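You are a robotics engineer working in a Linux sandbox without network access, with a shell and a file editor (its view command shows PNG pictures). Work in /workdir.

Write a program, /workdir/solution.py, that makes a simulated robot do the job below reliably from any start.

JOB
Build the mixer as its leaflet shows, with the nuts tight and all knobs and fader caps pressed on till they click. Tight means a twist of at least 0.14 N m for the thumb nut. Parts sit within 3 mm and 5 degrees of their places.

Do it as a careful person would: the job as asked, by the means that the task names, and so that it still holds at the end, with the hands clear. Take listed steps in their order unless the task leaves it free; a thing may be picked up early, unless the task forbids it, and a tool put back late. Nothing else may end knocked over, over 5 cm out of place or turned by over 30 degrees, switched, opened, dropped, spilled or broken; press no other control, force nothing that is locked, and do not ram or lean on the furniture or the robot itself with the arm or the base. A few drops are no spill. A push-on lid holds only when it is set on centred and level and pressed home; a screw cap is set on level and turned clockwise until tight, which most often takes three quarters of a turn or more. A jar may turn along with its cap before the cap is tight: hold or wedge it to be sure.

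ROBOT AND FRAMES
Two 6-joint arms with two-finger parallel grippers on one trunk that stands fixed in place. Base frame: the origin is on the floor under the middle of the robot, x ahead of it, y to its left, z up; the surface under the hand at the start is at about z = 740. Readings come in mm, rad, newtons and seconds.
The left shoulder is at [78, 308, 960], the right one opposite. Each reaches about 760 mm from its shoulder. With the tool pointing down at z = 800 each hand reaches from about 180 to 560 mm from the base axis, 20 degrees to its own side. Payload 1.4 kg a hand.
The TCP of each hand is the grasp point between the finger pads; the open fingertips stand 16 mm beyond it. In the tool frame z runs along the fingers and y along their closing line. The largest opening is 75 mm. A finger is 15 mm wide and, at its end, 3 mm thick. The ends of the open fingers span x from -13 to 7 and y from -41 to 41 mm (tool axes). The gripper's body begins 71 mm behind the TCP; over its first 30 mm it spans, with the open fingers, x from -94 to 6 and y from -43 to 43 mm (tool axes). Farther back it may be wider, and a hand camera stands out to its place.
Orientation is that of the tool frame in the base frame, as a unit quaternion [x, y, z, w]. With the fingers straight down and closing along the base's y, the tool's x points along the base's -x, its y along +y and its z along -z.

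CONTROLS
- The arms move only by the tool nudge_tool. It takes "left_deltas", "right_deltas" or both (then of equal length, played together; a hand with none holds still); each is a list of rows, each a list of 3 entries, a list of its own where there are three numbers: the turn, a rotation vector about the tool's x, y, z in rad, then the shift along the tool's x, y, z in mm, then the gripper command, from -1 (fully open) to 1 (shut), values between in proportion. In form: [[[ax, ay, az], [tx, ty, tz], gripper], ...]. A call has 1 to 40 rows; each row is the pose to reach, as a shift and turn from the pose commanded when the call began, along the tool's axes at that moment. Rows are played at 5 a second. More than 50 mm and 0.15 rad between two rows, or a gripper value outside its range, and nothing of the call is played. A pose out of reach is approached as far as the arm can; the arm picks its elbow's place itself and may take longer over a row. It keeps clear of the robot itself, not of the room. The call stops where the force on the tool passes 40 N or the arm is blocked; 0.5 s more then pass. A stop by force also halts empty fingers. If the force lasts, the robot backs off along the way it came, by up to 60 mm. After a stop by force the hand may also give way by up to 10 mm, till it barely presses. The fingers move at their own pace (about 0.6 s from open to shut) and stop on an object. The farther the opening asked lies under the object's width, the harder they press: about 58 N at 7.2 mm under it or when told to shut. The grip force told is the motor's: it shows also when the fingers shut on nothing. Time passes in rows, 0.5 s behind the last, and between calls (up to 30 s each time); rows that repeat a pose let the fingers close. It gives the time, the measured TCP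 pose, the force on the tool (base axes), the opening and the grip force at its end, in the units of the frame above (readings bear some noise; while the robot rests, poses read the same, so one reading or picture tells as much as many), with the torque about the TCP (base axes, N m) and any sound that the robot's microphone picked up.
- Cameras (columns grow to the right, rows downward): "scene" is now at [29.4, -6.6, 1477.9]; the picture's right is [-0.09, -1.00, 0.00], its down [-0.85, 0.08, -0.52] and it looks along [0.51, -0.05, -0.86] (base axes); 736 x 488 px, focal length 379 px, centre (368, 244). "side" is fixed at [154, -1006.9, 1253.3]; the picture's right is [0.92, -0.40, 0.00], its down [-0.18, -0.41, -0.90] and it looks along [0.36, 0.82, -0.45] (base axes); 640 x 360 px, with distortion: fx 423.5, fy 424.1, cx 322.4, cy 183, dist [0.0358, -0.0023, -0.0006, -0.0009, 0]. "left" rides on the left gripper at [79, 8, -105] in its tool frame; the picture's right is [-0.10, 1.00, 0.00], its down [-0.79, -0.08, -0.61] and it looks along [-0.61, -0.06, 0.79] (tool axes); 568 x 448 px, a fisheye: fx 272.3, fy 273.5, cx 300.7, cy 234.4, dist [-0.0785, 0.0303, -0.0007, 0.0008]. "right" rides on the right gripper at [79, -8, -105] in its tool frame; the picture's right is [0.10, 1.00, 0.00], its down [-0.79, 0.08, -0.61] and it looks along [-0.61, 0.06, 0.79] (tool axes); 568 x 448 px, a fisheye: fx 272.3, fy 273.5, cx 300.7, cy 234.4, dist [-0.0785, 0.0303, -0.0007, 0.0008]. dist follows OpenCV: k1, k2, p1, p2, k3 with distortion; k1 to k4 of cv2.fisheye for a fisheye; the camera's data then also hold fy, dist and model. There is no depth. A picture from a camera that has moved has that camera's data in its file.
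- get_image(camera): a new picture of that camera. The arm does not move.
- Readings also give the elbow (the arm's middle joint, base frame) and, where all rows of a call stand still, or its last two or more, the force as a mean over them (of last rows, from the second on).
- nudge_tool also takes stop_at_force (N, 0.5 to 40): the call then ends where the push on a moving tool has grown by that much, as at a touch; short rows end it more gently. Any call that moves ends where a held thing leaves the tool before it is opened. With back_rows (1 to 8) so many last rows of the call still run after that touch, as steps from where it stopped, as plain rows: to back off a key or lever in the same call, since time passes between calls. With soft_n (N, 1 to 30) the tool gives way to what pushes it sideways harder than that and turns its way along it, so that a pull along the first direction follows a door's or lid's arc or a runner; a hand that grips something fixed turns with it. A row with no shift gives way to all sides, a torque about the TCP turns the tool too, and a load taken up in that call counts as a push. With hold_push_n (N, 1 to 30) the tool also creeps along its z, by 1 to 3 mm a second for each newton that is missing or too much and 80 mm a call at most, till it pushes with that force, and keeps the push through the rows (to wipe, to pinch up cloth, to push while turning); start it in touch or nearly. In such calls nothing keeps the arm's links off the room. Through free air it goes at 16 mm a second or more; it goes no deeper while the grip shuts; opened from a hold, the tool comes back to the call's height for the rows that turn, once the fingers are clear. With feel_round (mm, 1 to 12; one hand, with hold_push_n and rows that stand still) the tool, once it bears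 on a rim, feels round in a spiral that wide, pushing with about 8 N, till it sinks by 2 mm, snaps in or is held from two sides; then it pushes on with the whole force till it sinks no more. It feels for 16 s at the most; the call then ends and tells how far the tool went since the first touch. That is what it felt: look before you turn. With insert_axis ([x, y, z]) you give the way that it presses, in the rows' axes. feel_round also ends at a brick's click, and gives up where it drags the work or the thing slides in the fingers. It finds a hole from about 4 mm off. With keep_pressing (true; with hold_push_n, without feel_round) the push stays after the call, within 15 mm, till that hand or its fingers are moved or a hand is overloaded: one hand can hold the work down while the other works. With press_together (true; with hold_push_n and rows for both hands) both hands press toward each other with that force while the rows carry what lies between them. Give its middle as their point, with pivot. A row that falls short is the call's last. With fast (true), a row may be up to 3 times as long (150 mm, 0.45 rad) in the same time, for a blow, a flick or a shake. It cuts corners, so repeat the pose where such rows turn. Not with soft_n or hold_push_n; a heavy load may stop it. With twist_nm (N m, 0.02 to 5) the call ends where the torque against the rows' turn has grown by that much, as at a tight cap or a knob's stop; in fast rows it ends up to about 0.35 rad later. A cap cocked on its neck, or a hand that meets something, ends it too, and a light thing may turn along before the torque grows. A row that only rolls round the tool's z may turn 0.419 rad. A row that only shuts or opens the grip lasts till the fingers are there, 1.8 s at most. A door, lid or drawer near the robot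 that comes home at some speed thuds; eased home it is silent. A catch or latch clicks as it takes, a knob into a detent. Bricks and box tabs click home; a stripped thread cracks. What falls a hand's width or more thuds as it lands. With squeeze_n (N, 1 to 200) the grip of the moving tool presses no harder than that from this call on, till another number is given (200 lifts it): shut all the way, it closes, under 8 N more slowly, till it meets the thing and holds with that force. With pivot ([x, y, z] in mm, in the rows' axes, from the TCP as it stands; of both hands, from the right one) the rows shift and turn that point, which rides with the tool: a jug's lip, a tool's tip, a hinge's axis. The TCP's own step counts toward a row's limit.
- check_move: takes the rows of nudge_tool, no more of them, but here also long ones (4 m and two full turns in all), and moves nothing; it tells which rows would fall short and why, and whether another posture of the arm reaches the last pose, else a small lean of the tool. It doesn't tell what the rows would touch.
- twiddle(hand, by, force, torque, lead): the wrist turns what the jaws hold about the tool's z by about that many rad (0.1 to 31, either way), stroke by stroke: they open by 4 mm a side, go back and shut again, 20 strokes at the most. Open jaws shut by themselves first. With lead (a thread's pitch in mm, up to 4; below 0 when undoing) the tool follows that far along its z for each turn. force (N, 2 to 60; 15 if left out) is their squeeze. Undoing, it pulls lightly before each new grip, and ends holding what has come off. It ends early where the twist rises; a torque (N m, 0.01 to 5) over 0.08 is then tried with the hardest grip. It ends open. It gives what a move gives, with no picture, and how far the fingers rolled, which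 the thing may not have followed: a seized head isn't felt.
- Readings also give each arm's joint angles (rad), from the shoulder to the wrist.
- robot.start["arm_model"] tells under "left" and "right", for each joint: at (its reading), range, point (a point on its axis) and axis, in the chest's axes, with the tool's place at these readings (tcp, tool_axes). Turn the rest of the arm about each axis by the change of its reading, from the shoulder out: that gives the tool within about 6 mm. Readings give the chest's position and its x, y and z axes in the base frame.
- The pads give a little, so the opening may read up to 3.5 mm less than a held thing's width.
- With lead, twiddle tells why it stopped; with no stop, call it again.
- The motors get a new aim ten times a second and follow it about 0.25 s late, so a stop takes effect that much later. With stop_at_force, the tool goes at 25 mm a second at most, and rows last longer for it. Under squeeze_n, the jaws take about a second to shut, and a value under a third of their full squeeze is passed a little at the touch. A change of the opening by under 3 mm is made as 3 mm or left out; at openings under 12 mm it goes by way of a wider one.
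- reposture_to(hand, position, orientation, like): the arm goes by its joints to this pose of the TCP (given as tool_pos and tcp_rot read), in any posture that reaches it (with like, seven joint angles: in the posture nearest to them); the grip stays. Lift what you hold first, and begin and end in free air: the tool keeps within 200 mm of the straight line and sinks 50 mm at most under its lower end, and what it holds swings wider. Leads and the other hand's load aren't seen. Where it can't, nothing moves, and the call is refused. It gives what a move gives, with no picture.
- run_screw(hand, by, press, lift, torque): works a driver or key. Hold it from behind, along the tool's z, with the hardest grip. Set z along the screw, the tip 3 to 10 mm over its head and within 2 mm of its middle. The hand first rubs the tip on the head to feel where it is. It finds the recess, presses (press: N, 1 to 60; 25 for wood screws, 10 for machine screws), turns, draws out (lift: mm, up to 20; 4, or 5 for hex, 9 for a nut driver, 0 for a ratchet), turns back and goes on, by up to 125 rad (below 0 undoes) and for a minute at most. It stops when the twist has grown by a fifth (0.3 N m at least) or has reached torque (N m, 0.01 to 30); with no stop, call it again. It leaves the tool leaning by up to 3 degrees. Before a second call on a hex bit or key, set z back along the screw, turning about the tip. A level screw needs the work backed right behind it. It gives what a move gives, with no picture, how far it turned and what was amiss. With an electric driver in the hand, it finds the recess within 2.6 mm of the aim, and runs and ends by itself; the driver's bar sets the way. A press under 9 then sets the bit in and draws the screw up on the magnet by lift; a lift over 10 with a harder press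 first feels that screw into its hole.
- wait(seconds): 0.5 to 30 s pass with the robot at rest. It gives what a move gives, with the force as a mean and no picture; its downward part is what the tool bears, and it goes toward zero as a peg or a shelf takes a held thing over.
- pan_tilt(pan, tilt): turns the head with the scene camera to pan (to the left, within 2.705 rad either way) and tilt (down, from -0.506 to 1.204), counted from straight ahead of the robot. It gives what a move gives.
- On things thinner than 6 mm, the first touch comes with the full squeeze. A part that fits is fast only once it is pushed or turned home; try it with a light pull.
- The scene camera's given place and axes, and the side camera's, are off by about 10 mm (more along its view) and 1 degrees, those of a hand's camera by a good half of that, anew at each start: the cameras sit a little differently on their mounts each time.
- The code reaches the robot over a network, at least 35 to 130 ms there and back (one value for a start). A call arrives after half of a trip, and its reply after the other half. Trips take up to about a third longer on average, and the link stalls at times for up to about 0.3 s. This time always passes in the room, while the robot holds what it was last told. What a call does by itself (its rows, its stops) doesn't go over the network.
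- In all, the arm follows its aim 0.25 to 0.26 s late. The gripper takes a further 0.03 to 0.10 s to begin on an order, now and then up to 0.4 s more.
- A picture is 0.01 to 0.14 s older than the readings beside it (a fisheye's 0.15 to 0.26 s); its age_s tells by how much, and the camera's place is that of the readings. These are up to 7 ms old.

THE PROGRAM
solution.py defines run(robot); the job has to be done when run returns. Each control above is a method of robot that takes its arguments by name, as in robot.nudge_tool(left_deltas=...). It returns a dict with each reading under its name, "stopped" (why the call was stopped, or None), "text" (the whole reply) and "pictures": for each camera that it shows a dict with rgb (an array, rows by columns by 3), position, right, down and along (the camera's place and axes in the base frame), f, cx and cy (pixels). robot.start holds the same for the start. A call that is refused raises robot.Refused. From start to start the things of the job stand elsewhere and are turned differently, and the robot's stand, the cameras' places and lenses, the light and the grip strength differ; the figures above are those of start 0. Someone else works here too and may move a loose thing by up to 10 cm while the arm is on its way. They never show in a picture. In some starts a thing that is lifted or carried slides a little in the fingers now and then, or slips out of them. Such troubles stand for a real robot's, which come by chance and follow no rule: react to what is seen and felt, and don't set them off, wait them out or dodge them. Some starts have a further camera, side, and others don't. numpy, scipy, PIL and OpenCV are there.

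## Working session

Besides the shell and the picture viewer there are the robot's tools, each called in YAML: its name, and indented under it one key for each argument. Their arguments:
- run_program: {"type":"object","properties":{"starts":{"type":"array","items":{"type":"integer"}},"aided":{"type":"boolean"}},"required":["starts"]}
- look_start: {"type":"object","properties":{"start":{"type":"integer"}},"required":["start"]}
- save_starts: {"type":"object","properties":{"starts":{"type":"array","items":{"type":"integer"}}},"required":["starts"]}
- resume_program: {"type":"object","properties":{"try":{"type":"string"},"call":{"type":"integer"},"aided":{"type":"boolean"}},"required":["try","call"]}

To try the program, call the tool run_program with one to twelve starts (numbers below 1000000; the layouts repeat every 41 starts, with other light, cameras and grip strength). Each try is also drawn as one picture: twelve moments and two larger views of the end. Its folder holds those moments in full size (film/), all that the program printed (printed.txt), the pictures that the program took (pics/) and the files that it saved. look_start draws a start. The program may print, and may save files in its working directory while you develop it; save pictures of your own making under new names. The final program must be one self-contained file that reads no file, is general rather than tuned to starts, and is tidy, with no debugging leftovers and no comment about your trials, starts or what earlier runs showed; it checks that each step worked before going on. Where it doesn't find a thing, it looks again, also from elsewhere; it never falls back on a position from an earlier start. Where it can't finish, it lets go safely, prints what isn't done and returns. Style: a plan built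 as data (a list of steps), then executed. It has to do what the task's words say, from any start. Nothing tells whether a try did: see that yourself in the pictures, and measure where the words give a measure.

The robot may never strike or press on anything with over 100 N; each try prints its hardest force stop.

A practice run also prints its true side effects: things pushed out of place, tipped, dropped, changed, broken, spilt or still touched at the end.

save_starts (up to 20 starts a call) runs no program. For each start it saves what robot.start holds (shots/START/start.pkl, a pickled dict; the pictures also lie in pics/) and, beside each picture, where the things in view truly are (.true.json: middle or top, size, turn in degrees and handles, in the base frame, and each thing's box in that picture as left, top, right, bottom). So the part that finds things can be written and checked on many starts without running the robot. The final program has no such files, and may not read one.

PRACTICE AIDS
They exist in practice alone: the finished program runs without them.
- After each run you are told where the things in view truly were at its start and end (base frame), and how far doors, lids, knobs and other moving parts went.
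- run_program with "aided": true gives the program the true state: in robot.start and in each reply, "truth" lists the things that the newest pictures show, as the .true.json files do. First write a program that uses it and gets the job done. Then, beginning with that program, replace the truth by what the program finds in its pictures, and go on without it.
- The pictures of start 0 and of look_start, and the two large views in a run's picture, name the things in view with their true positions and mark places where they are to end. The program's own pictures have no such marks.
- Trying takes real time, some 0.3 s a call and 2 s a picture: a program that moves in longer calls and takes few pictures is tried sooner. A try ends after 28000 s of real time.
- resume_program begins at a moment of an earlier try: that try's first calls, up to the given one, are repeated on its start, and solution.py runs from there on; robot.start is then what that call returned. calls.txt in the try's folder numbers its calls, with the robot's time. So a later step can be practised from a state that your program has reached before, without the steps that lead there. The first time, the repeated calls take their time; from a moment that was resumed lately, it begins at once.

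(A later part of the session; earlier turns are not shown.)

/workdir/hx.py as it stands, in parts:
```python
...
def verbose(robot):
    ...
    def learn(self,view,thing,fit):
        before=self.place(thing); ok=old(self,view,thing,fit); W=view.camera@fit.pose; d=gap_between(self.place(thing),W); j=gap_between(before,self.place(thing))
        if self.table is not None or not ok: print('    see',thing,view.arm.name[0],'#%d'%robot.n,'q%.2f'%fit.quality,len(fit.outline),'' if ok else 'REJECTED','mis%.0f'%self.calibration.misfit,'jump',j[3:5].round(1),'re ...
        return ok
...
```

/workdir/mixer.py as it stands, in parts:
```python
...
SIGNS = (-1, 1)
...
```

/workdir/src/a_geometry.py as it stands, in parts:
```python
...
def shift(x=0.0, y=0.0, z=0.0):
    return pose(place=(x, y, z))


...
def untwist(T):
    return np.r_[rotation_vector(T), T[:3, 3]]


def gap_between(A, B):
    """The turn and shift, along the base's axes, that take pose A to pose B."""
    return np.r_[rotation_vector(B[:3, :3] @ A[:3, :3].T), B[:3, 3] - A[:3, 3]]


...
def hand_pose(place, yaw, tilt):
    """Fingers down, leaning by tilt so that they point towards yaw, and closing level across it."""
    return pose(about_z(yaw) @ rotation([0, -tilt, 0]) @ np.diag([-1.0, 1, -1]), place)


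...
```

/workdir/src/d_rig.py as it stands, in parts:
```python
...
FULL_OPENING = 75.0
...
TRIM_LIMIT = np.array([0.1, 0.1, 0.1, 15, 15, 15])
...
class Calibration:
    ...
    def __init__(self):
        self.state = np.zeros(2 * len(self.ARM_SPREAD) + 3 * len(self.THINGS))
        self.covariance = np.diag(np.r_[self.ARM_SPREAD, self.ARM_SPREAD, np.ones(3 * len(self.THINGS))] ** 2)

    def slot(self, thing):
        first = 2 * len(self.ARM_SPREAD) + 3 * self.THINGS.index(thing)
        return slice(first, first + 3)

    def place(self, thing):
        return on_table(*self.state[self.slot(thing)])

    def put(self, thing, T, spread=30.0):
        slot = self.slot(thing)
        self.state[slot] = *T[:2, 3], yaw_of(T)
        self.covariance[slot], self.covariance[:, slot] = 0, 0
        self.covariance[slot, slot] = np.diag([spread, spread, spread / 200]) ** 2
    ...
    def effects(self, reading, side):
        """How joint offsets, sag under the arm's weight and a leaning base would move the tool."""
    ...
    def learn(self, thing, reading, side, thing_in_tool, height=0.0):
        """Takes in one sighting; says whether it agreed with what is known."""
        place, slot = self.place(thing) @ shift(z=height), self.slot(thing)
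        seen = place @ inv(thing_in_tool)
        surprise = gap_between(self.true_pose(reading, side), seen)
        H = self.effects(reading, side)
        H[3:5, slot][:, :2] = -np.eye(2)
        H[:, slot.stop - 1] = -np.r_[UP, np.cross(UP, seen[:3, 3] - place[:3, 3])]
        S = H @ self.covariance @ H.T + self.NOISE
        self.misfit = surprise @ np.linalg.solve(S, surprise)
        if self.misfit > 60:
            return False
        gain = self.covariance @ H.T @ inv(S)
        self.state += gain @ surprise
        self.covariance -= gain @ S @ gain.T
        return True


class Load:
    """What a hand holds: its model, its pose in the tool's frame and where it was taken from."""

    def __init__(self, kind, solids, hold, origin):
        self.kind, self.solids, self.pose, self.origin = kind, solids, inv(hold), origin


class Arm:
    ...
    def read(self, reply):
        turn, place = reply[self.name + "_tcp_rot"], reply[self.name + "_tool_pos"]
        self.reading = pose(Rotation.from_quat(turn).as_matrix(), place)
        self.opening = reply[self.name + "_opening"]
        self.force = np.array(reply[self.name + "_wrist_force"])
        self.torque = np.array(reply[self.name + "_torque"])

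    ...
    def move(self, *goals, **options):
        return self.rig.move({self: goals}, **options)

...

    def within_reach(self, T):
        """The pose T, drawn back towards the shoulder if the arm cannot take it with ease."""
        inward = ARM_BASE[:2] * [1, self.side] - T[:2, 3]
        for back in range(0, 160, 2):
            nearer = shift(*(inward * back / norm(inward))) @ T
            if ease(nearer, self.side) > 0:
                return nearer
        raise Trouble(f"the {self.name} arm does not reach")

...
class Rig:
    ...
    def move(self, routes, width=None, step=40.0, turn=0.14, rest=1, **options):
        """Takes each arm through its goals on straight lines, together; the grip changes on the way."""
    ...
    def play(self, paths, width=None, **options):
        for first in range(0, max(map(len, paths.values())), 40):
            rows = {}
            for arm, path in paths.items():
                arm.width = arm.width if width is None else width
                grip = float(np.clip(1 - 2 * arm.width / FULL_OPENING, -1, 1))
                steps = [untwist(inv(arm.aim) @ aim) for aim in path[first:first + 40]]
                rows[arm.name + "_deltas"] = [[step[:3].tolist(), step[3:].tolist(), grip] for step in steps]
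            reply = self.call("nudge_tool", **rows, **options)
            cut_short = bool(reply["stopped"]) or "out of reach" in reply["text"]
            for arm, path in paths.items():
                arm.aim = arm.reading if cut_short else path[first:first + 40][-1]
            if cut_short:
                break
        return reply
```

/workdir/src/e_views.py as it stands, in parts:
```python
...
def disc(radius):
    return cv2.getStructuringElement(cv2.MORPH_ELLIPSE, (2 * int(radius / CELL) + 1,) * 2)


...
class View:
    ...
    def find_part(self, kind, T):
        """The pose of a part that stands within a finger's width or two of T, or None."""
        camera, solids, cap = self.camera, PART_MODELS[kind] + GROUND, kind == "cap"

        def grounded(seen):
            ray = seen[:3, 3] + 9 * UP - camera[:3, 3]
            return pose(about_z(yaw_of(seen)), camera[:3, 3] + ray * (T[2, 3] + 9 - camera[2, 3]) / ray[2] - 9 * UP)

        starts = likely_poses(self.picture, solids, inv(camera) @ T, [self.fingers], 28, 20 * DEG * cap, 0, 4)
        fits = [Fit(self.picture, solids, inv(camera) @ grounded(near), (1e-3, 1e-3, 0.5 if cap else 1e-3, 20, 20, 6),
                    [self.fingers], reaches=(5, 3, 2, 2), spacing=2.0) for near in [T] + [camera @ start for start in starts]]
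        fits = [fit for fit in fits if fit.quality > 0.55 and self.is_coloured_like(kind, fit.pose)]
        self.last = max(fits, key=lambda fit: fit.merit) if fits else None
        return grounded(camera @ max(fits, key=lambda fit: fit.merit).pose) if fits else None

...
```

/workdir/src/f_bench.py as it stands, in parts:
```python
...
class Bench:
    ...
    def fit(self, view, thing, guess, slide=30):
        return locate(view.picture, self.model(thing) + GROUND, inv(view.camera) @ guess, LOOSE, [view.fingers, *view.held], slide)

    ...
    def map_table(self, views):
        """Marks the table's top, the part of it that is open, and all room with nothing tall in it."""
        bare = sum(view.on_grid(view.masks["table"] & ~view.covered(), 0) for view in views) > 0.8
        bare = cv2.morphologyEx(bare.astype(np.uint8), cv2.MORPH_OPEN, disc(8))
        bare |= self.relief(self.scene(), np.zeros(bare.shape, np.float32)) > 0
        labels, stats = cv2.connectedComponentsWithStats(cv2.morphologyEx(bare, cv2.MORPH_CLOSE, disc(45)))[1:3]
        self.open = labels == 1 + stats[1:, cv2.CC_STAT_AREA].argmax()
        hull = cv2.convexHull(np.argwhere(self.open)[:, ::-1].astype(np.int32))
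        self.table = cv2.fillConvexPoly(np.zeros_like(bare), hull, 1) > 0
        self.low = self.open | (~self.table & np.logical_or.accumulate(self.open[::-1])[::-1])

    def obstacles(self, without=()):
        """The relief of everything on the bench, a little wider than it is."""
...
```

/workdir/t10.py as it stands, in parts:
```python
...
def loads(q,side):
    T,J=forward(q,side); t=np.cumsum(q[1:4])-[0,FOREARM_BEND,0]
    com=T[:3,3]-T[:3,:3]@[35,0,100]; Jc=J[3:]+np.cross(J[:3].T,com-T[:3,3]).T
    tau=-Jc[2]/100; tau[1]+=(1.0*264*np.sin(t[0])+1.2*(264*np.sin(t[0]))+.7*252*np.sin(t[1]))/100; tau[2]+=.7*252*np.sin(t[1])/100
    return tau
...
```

View /workdir/v/a.png

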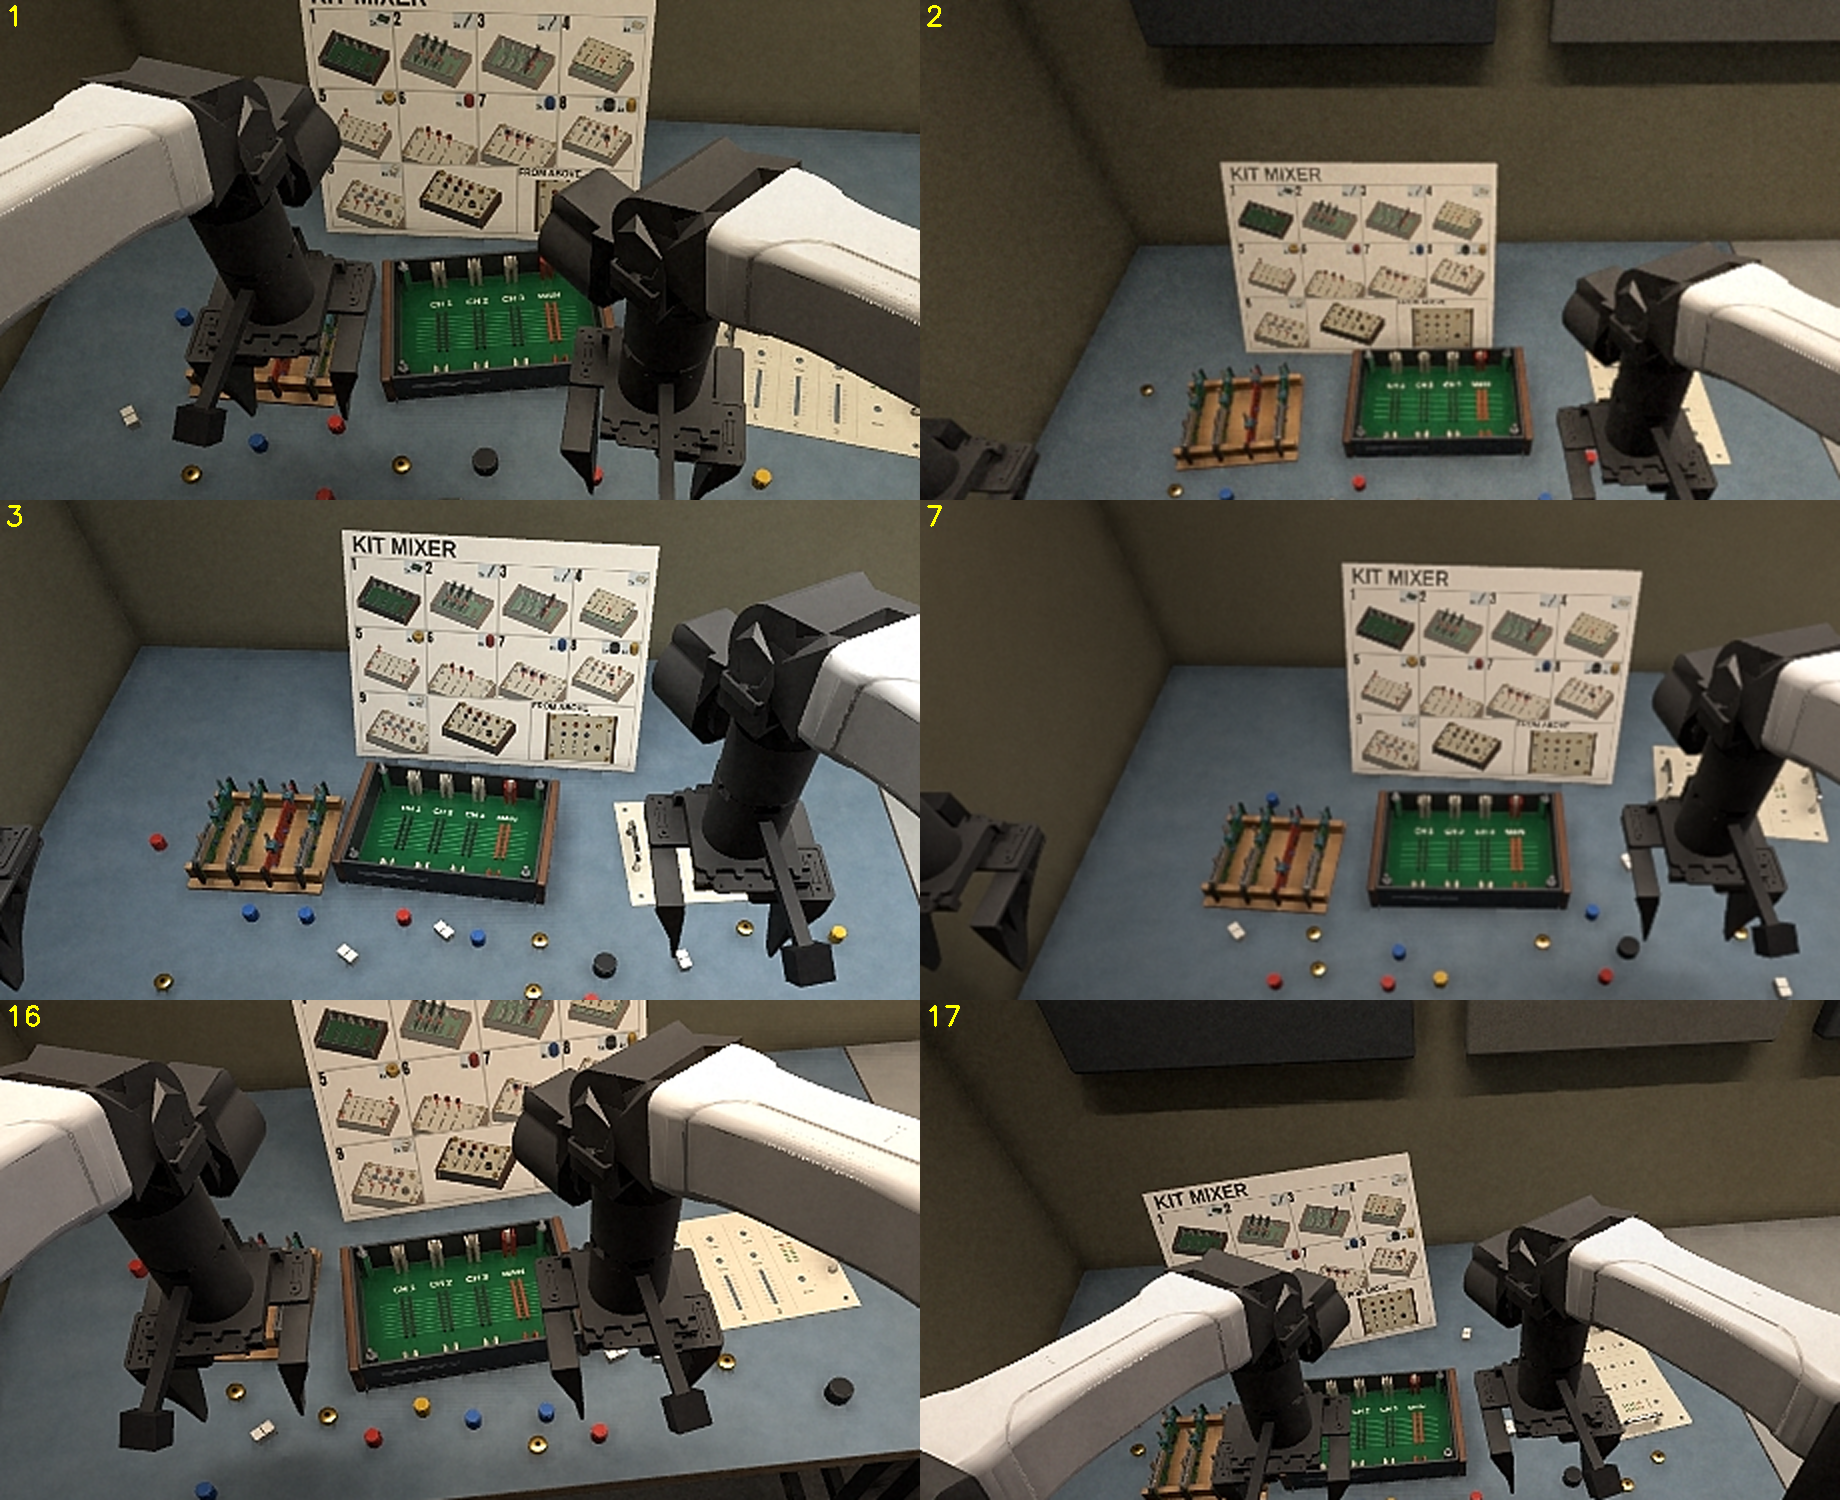

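```bash
cd /workdir; python3 - <<'E'
import re
def sub(f,a,b,n=1):
    s=open(f).read(); assert s.count(a)>=1,(f,a); open(f,'w').write(s.replace(a,b) if n==0 else s.replace(a,b,n))
# map: no slivers
sub('src/f_bench.py','''        self.low = self.open | (~self.table & np.logical_or.accumulate(self.open[::-1])[::-1])
''','''        low = self.open | (~self.table & np.logical_or.accumulate(self.open[::-1])[::-1])
        self.low = cv2.morphologyEx(low.astype(np.uint8), cv2.MORPH_CLOSE, disc(10)) > 0
''')
# calibration: gauge
sub('src/d_rig.py','''        self.covariance = np.diag(np.r_[self.ARM_SPREAD, self.ARM_SPREAD, np.ones(3 * len(self.THINGS))] ** 2)
''','''        self.covariance = np.diag(np.r_[self.ARM_SPREAD, self.ARM_SPREAD, np.ones(3 * len(self.THINGS))] ** 2)
        for side in SIGNS:  # the fingertips are only some millimetres from where they are read
            self.update(self.effects(hand_pose((420, 200 * side, 850), 0, 0), side)[3:], np.zeros(3), 25 * np.eye(3))

    def update(self, H, surprise, noise):
        S = H @ self.covariance @ H.T + noise
        if surprise @ np.linalg.solve(S, surprise) > 60:
            return False
        gain = self.covariance @ H.T @ inv(S)
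        self.state += gain @ surprise
        self.covariance -= gain @ S @ gain.T
        return True
''')
s=open('src/d_rig.py').read(); a=s.index("        S = H @ self.covariance @ H.T + self.NOISE"); b=s.index("class Load:")
open('src/d_rig.py','w').write(s[:a]+"        return self.update(H, surprise, self.NOISE)\n\n\n"+s[b:])
sub('src/d_rig.py','''    def within_reach(self, T):''','''    def drop_to(self, goal):
        """Comes down to a goal from above, again and again until friction leaves the hand right there."""
        for _ in range(5):
            self.move(shift(z=8) @ goal, goal, step=4.1)
            miss = gap_between(self.pose, goal)
            self.trim = np.clip(self.trim + 0.8 * miss, -TRIM_LIMIT, TRIM_LIMIT)
            if norm(miss[3:5]) < 0.6 and abs(miss[5]) < 1.5:
                break

    def within_reach(self, T):''')
sub('src/d_rig.py','''                arm.width = arm.width if width is None else width
                grip = float(np.clip(1 - 2 * arm.width / FULL_OPENING, -1, 1))
                steps = [untwist(inv(arm.aim) @ aim) for aim in path[first:first + 40]]
                rows[arm.name + "_deltas"] = [[step[:3].tolist(), step[3:].tolist(), grip] for step in steps]
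''','''                widths = np.broadcast_to(arm.width if width is None else width, len(path))[first:first + 40]
                steps, arm.width = [untwist(inv(arm.aim) @ aim) for aim in path[first:first + 40]], widths[-1]
                grips = np.clip(1 - 2 * widths / FULL_OPENING, -1, 1).tolist()
                rows[arm.name + "_deltas"] = [[s[:3].tolist(), s[3:].tolist(), grip] for s, grip in zip(steps, grips)]
''')
sub('hx.py',"'mis%.0f'%self.calibration.misfit,","")
sub('src/e_views.py','''        self.last = max(fits, key=lambda fit: fit.merit) if fits else None
''','')
E
grep -n "misfit" src/*.py hx.py; python3 - <<'E'
import json
for l in open('/workdir/runs/023_start17/log.jsonl'):
    d=json.loads(l)
    if d['n'] in (312,320,11): print(d)
E
grep -h "left the tool" runs/020_start10/log.jsonl | cut -c1-1500; grep -h "meet the other" runs/0*/log.jsonl | head -1 | cut -c1-1500;  grep -h "out of reach" runs/0*/log.jsonl | head -2 | cut -c900-1800
```

```text
hx.py:28:    print(' see',k,'#%d'%a.rig.robot.n,'q%.2f'%f.quality,len(f.outline),ok,'mis%.0f'%getattr(cal,'misfit',0),'jump',(f.pose@inv(g)@a.tool_in_camera-a.tool_in_camera)[:3,3].round(1),'res',d[3:].round(1),(d[:3]/DEG).round(1))
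{'n': 11, 'call': 'nudge_tool', 'args': {'right_deltas': 3, 'twist_nm': 0.2, 'fast': True}, 'r': {'stopped': None, 'time': 573.5, 'left_tool_pos': [350.1, 412.8, 949.6], 'left_tcp_rot': [-0.009, 0.999, 0.0, 0.042], 'left_wrist_force': [0.1, 0.7, 0.7], 'left_torque': [0.0, -0.07, 0.01], 'left_opening': 0.0, 'left_gripper_force': 39.7, 'left_joint angles': [-0.34, 0.239, 0.0, 1.665, 1.157, 1.545, -0.323], 'left_elbow': [138.0, 328.0, 1216.0], 'right_tool_pos': [396.7, -101.1, 815.4], 'right_tcp_rot': [0.131, 0.989, 0.018, 0.06], 'right_wrist_force': [2.9, 0.4, 1.5], 'right_torque': [0.0, 0.0, 0.02], 'right_opening': 17.3, 'right_gripper_force': 12.1, 'right_joint angles': [0.475, 0.611, 0.0, 1.684, 0.73, 1.609, 0.735], 'right_elbow': [211.7, -222.0, 1176.0], "right joints allow a turn about the tool's z of": [1.222, -2.967], 'chest position': [0.1, 0.0, 959.8], 'chest axes': [[1.0, 0.0, 0.0], [0.0, 1.0, 0.0], [0.0, 0.0, 1.0]], 'head pan, tilt': [-0.122, 0.925], 'truth': [{'name': 'mixer case', 'centre': [464.0, 6.0, 770.0], 'size': [276.0, 184.0, 61.0], 'yaw': -85.0, 'tilt': 0, 'foot_top_z': [740.0, 800.0]}, {'name': 'channel card', 'centre': [458.0, 74.0, 778.0], 'size': [12.0, 160.0, 60.0], 'yaw': -85.0, 'tilt': 0, 'foot_top_z': [748.0, 808.0]}, {'name': 'channel card', 'centre': [467.0, -17.0, 778.0], 'size': [12.0, 160.0, 60.0], 'yaw': -84.0, 'tilt': 0, 'foot_top_z': [748.0, 808.0]}, {'name': 'channel card', 'centre': [462.0, 29.0, 778.0], 'size': [12.0, 160.0, 60.0], 'yaw': -84.0, 'tilt': 0, 'foot_top_z': [748.0, 808.0]}, {'name': 'main card', 'centre': [471.0, -63.0, 778.0], 'size': [12.0, 160.0, 60.0], 'yaw': -84.0, 'tilt': 0, 'foot_top_z': [748.0, 808.0]}, {'name': 'faceplate', 'centre': [464.0, 6.0, 808.0], 'size': [250.0, 180.0, 35.0], 'yaw': -85.0, 'tilt': 0, 'foot_top_z':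 [790.0, 825.0]}, {'name': 'thumb nut', 'centre': [389.0, 369.0, 746.0], 'size': [19.0, 19.0, 13.0], 'yaw': -126.0, 'tilt': 0, 'foot_top_z': [740.0, 753.0]}, {'name': 'thumb nut', 'centre': [570.0, 433.0, 746.0], 'size': [19.0, 19.0, 13.0], 'yaw': -171.0, 'tilt': 0, 'foot_top_z': [740.0, 753.0]}, {'name': 'thumb nut', 'centre': [399.0, -112.0, 803.0], 'size': [19.0, 19.0, 13.0], 'yaw': -173.0, 'tilt': 0, 'foot_top_z': [797.0, 810.0]}, {'name': 'thumb nut', 'centre': [460.0, -378.0, 746.0], 'size': [19.0, 19.0, 13.0], 'yaw': 3.0, 'tilt': 0, 'foot_top_z': [740.0, 753.0]}, {'name': 'red knob', 'centre': [627.0, 451.0, 749.0], 'size': [17.0, 17.0, 18.0], 'yaw': -26.0, 'tilt': 0, 'foot_top_z': [740.0, 758.0]}, {'name': 'red knob', 'centre': [388.0, 276.0, 749.0], 'size': [17.0, 17.0, 18.0], 'yaw': 150.0, 'tilt': 0, 'foot_top_z': [740.0, 758.0]}, {'name': 'red knob', 'centre': [391.0, -187.0, 749.0], 'size': [17.0, 17.0, 18.0], 'yaw': 45.0, 'tilt': 0, 'foot_top_z': [740.0, 758.0]}, {'name': 'blue knob', 'centre': [417.0, 320.0, 749.0], 'size': [17.0, 17.0, 18.0], 'yaw': 114.0, 'tilt': 0, 'foot_top_z': [740.0, 758.0]}, {'name': 'blue knob', 'centre': [645.0, -167.0, 749.0], 'size': [17.0, 17.0, 18.0], 'yaw': -52.0, 'tilt': 0, 'foot_top_z': [740.0, 758.0]}, {'name': 'blue knob', 'centre': [479.0, -190.0, 749.0], 'size': [17.0, 17.0, 18.0], 'yaw': 173.0, 'tilt': 0, 'foot_top_z': [740.0, 758.0]}], 'extra': []}}
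{'n': 312, 'call': 'nudge_tool', 'args': {'right_deltas': 5}, 'r': {'stopped': None, 'time': 987.5, 'left_tool_pos': [349.8, 412.7, 949.7], 'left_tcp_rot': [-0.008, 0.999, -0.001, 0.041], 'left_wrist_force': [1.0, -0.3, 0.3], 'left_mean force': [-0.09, 0.12, 0.01], 'left_torque': [-0.03, 0.0, -0.03], 'left_opening': 0.0, 'left_gripper_force': 40.5, 'left_joint angles': [-0.34, 0.239, 0.0, 1.665, 1.159, 1.543, -0.323], 'left_elbow': [138.0, 328.0, 1216.0], 'right_tool_pos': [424.4, -6.0, 812.2], 'right_tcp_rot': [0.739, -0.673, 0.007, -0.036], 'right_wrist_force': [-0.2, 2.3, 19.3], 'right_mean force': [0.1, 2.43, 19.3], 'right_torque': [-0.11, 0.25, -0.03], 'right_opening': 23.5, 'right_gripper_force': 52.0, 'right_joint angles': [0.756, 0.935, 0.0, 1.127, 1.005, 1.58, -0.908], 'right_elbow': [229.0, -140.1, 1117.2], "right joints allow a turn about the tool's z of": [2.967, -1.047], 'chest position': [-0.3, -0.0, 960.0], 'chest axes': [[1.0, 0.0, 0.0003], [0.0, 1.0, -0.0001], [-0.0003, 0.0001, 1.0]], 'head pan, tilt': [-0.122, 0.925], 'heard': 'snap', 'truth': [{'name': 'mixer case', 'centre': [465.0, 6.0, 770.0], 'size': [276.0, 184.0, 61.0], 'yaw': -85.0, 'tilt': 0, 'foot_top_z': [740.0, 800.0]}, {'name': 'channel card', 'centre': [459.0, 74.0, 778.0], 'size': [12.0, 160.0, 60.0], 'yaw': -85.0, 'tilt': 0, 'foot_top_z': [748.0, 808.0]}, {'name': 'channel card', 'centre': [467.0, -18.0, 778.0], 'size': [12.0, 160.0, 60.0], 'yaw': -85.0, 'tilt': 0, 'foot_top_z': [748.0, 808.0]}, {'name': 'channel card', 'centre': [463.0, 29.0, 778.0], 'size': [12.0, 160.0, 60.0], 'yaw': -85.0, 'tilt': 0, 'foot_top_z': [748.0, 808.0]}, {'name': 'main card', 'centre': [471.0, -63.0, 778.0], 'size': [12.0, 160.0, 60.0], 'yaw': -85.0, 'tilt': 0, 'foot_top_z': [748.0, 808.0]}, {'name': 'faceplate',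 'centre': [465.0, 5.0, 808.0], 'size': [250.0, 180.0, 35.0], 'yaw': -85.0, 'tilt': 0, 'foot_top_z': [790.0, 825.0]}, {'name': 'thumb nut', 'centre': [389.0, 369.0, 746.0], 'size': [19.0, 19.0, 13.0], 'yaw': -126.0, 'tilt': 0, 'foot_top_z': [740.0, 753.0]}, {'name': 'thumb nut', 'centre': [570.0, 433.0, 746.0], 'size': [19.0, 19.0, 13.0], 'yaw': -171.0, 'tilt': 0, 'foot_top_z': [740.0, 753.0]}, {'name': 'thumb nut', 'centre': [399.0, -112.0, 801.0], 'size': [19.0, 19.0, 13.0], 'yaw': 42.0, 'tilt': 0, 'foot_top_z': [794.0, 807.0]}, {'name': 'thumb nut', 'centre': [460.0, -378.0, 746.0], 'size': [19.0, 19.0, 13.0], 'yaw': 3.0, 'tilt': 0, 'foot_top_z': [740.0, 753.0]}, {'name': 'red knob', 'centre': [627.0, 451.0, 749.0], 'size': [17.0, 17.0, 18.0], 'yaw': -26.0, 'tilt': 0, 'foot_top_z': [740.0, 758.0]}, {'name': 'red knob', 'centre': [388.0, 276.0, 749.0], 'size': [17.0, 17.0, 18.0], 'yaw': 150.0, 'tilt': 0, 'foot_top_z': [740.0, 758.0]}, {'name': 'red knob', 'centre': [519.0, -13.0, 805.0], 'size': [17.0, 17.0, 18.0], 'yaw': 70.0, 'tilt': 0, 'foot_top_z': [796.0, 814.0]}, {'name': 'blue knob', 'centre': [417.0, 320.0, 749.0], 'size': [17.0, 17.0, 18.0], 'yaw': 114.0, 'tilt': 0, 'foot_top_z': [740.0, 758.0]}, {'name': 'blue knob', 'centre': [645.0, -167.0, 749.0], 'size': [17.0, 17.0, 18.0], 'yaw': -52.0, 'tilt': 0, 'foot_top_z': [740.0, 758.0]}, {'name': 'blue knob', 'centre': [479.0, -190.0, 749.0], 'size': [17.0, 17.0, 18.0], 'yaw': 173.0, 'tilt': 0, 'foot_top_z': [740.0, 758.0]}], 'extra': ['heard: snap']}}
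{'n': 320, 'call': 'nudge_tool', 'args': {'right_deltas': 3, 'squeeze_n': 200}, 'r': {'stopped': 'stopped in row 1 (right hand): the force on the tool passed its limit at 93 N (the readings are from after the stop); the commanded pose is now the measured one', 'time': 998.0, 'left_tool_pos': [349.8, 412.7, 949.7], 'left_tcp_rot': [-0.008, 0.999, -0.001, 0.041], 'left_wrist_force': [0.5, 0.0, 0.4], 'left_mean force': [-0.02, 0.04, 0.03], 'left_torque': [0.04, 0.07, 0.04], 'left_opening': 0.0, 'left_gripper_force': 40.0, 'left_joint angles': [-0.34, 0.239, 0.0, 1.665, 1.159, 1.543, -0.323], 'left_elbow': [138.0, 328.0, 1216.0], 'right_tool_pos': [421.3, -5.7, 815.3], 'right_tcp_rot': [0.736, -0.676, 0.006, -0.034], 'right_wrist_force': [0.2, -0.3, 2.8], 'right_mean force': [0.72, 3.57, 15.25], 'right_torque': [-0.02, 0.13, 0.01], 'right_opening': 35.4, 'right_gripper_force': 0.1, 'right_joint angles': [0.759, 0.927, 0.0, 1.133, 1.014, 1.578, -0.895], 'right_elbow': [227.9, -140.9, 1118.0], "right joints allow a turn about the tool's z of": [2.967, -1.047], 'chest position': [0.1, -0.0, 960.0], 'chest axes': [[1.0, 0.0, -0.0003], [0.0, 1.0, 0.0], [0.0003, 0.0, 1.0]], 'head pan, tilt': [-0.122, 0.925], 'stops so far': '1, the hardest at 93 N', 'stopped in row 1 (right hand)': 'the force on the tool passed its limit at 93 N (the readings are from after the stop); the commanded pose is now the measured one', 'truth': [{'name': 'mixer case', 'centre': [463.0, 5.0, 770.0], 'size': [276.0, 184.0, 61.0], 'yaw': -86.0, 'tilt': 0, 'foot_top_z': [740.0, 800.0]}, {'name': 'channel card', 'centre': [458.0, 74.0, 778.0], 'size': [12.0, 160.0, 60.0], 'yaw': -86.0, 'tilt': 0, 'foot_top_z': [748.0, 808.0]}, {'name': 'channel card', 'centre': [464.0, -18.0, 778.0], 'size': [12.0, 160.0, 60.0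], 'yaw': -86.0, 'tilt': 0, 'foot_top_z': [748.0, 808.0]}, {'name': 'channel card', 'centre': [461.0, 28.0, 778.0], 'size': [12.0, 160.0, 60.0], 'yaw': -86.0, 'tilt': 0, 'foot_top_z': [748.0, 808.0]}, {'name': 'main card', 'centre': [468.0, -64.0, 778.0], 'size': [12.0, 160.0, 60.0], 'yaw': -86.0, 'tilt': 1, 'foot_top_z': [748.0, 808.0]}, {'name': 'faceplate', 'centre': [462.0, 5.0, 808.0], 'size': [250.0, 180.0, 35.0], 'yaw': -86.0, 'tilt': 0, 'foot_top_z': [790.0, 825.0]}, {'name': 'thumb nut', 'centre': [389.0, 369.0, 746.0], 'size': [19.0, 19.0, 13.0], 'yaw': -126.0, 'tilt': 0, 'foot_top_z': [740.0, 753.0]}, {'name': 'thumb nut', 'centre': [570.0, 433.0, 746.0], 'size': [19.0, 19.0, 13.0], 'yaw': -171.0, 'tilt': 0, 'foot_top_z': [740.0, 753.0]}, {'name': 'thumb nut', 'centre': [395.0, -111.0, 801.0], 'size': [19.0, 19.0, 13.0], 'yaw': 41.0, 'tilt': 0, 'foot_top_z': [794.0, 807.0]}, {'name': 'thumb nut', 'centre': [460.0, -378.0, 746.0], 'size': [19.0, 19.0, 13.0], 'yaw': 3.0, 'tilt': 0, 'foot_top_z': [740.0, 753.0]}, {'name': 'red knob', 'centre': [627.0, 451.0, 749.0], 'size': [17.0, 17.0, 18.0], 'yaw': -26.0, 'tilt': 0, 'foot_top_z': [740.0, 758.0]}, {'name': 'red knob', 'centre': [388.0, 276.0, 749.0], 'size': [17.0, 17.0, 18.0], 'yaw': 150.0, 'tilt': 0, 'foot_top_z': [740.0, 758.0]}, {'name': 'red knob', 'centre': [516.0, -15.0, 805.0], 'size': [17.0, 17.0, 18.0], 'yaw': 68.0, 'tilt': 0, 'foot_top_z': [796.0, 814.0]}, {'name': 'blue knob', 'centre': [417.0, 320.0, 749.0], 'size': [17.0, 17.0, 18.0], 'yaw': 114.0, 'tilt': 0, 'foot_top_z': [740.0, 758.0]}, {'name': 'blue knob', 'centre': [645.0, -167.0, 749.0], 'size': [17.0, 17.0, 18.0], 'yaw': -52.0, 'tilt': 0, 'foot_top_z': [740.0, 758.0]}, {'name': 'blue knob', 'centre': [479.0, -190.0, 749.0], 'size': [17.0, 17.0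, 18.0], 'yaw': 173.0, 'tilt': 0, 'foot_top_z': [740.0, 758.0]}], 'extra': []}}
{"n": 309, "call": "nudge_tool", "args": {"right_deltas": 40}, "r": {"stopped": null, "time": 468.5, "left_tool_pos": [471.4, 141.4, 904.5], "left_tcp_rot": [0.03, 0.986, 0.032, 0.161], "left_wrist_force": [2.3, 7.0, 1.5], "left_torque": [-0.54, -0.02, 0.03], "left_opening": 74.3, "left_gripper_force": 0.0, "left_joint angles": [0.403, 0.578, 0.0, 1.37, 0.911, 1.745, 0.318], "left_elbow": [210.9, 235.9, 1181.2], "right_tool_pos": [463.6, 29.5, 833.2], "right_tcp_rot": [-0.075, 0.941, 0.012, 0.329], "right_wrist_force": [-4.1, -11.5, -3.1], "right_torque": [1.2, 0.04, 0.13], "right_opening": 10.2, "right_gripper_force": 56.1, "right_joint angles": [0.768, 0.73, 0.0, 1.504, 0.344, 1.957, 0.496], "right_elbow": [200.9, -163.9, 1157.0], "right hand out of reach, approached as far as the arm can": "row 33 (row 33: the arm would meet the other arm; short by 3.0 mm and 0.017 rad)", "right joints allow a turn about the tool's z of": [1.571, 0.0], "chest position": [-0.0, 0.0, 959.9], "chest axes": [[1.0, 0.0, 0.0], [0.0, 1.0, 0.0], [0.0, 0.0, 1.0]], "head pan, tilt": [-0.126, 1.065], "truth": [{"name": "mixer case", "centre": [507.0, 1.0, 770.0], "size": [276.0, 184.0, 61.0], "yaw": -90.0, "tilt": 0, "foot_top_z": [740.0, 800.0]}, {"name": "channel card", "centre": [508.0, 70.0, 778.0], "size": [12.0, 160.0, 60.0], "yaw": -90.0, "tilt": 0, "foot_top_z": [748.0, 808.0]}, {"name": "channel card", "centre": [507.0, -22.0, 778.0], "size": [12.0, 160.0, 60.0], "yaw": -90.0, "tilt": 0, "fo
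.2], "left joints allow a turn about the tool's z of": [0.0, 0.0], "chest position": [0.1, 0.1, 960.0], "chest axes": [[1.0, 0.0, 0.0], [0.0, 1.0, 0.0], [0.0, 0.0, 1.0]], "head pan, tilt": [-0.012, 1.023], "truth": [{"name": "mixer case", "centre": [557.0, -74.0, 770.0], "size": [276.0, 184.0, 61.0], "yaw": -88.0, "tilt": 0, "foot_top_z": [740.0, 800.0]}, {"name": "channel card", "centre": [571.0, -37.0, 773.0], "size": [12.0, 160.0, 60.0], "yaw": -4.0, "tilt": 90, "foot_top_z": [745.0, 801.0]}, {"name": "channel card", "centre": [534.0, 156.0, 776.0], "size": [12.0, 160.0, 60.0], "yaw": -85.0, "tilt": 0, "foot_top_z": [746.0, 806.0]}, {"name": "channel card", "centre": [526.0, 244.0, 776.0], "size": [12.0, 160.0, 60.0], "yaw": -85.0, "tilt": 0, "foot_top_z": [746.0, 806.0]}, {"name": "main card", "centre": [529.0, -19.0, 842.0], "size": [12.0, 160.0, 60.0], "yaw": -87.0, "tilt": 2, "foot
ght_opening": 30.5, "right_gripper_force": 0.1, "right_joint angles": [-0.492, 0.204, 0.0, 1.726, 1.302, 1.58, -0.518], "right_elbow": [124.9, -335.0, 1219.2], "left joints allow a turn about the tool's z of": [0.175, -1.396], "chest position": [0.1, 0.1, 960.0], "chest axes": [[1.0, 0.0, 0.0], [0.0, 1.0, 0.0], [0.0, 0.0, 1.0]], "head pan, tilt": [-0.012, 1.023], "stops so far": "1, the hardest at 40 N", "stopped in row 2 (left hand)": "the force on the tool passed its limit at 40 N (the readings are from after the stop); the commanded pose is now the measured one", "truth": [{"name": "mixer case", "centre": [557.0, -74.0, 770.0], "size": [276.0, 184.0, 61.0], "yaw": -88.0, "tilt": 0, "foot_top_z": [740.0, 800.0]}, {"name": "channel card", "centre": [571.0, -37.0, 773.0], "size": [12.0, 160.0, 60.0], "yaw": -4.0, "tilt": 90, "foot_top_z": [745.0, 801.0]}, {"name": "channel card", "centre"
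```

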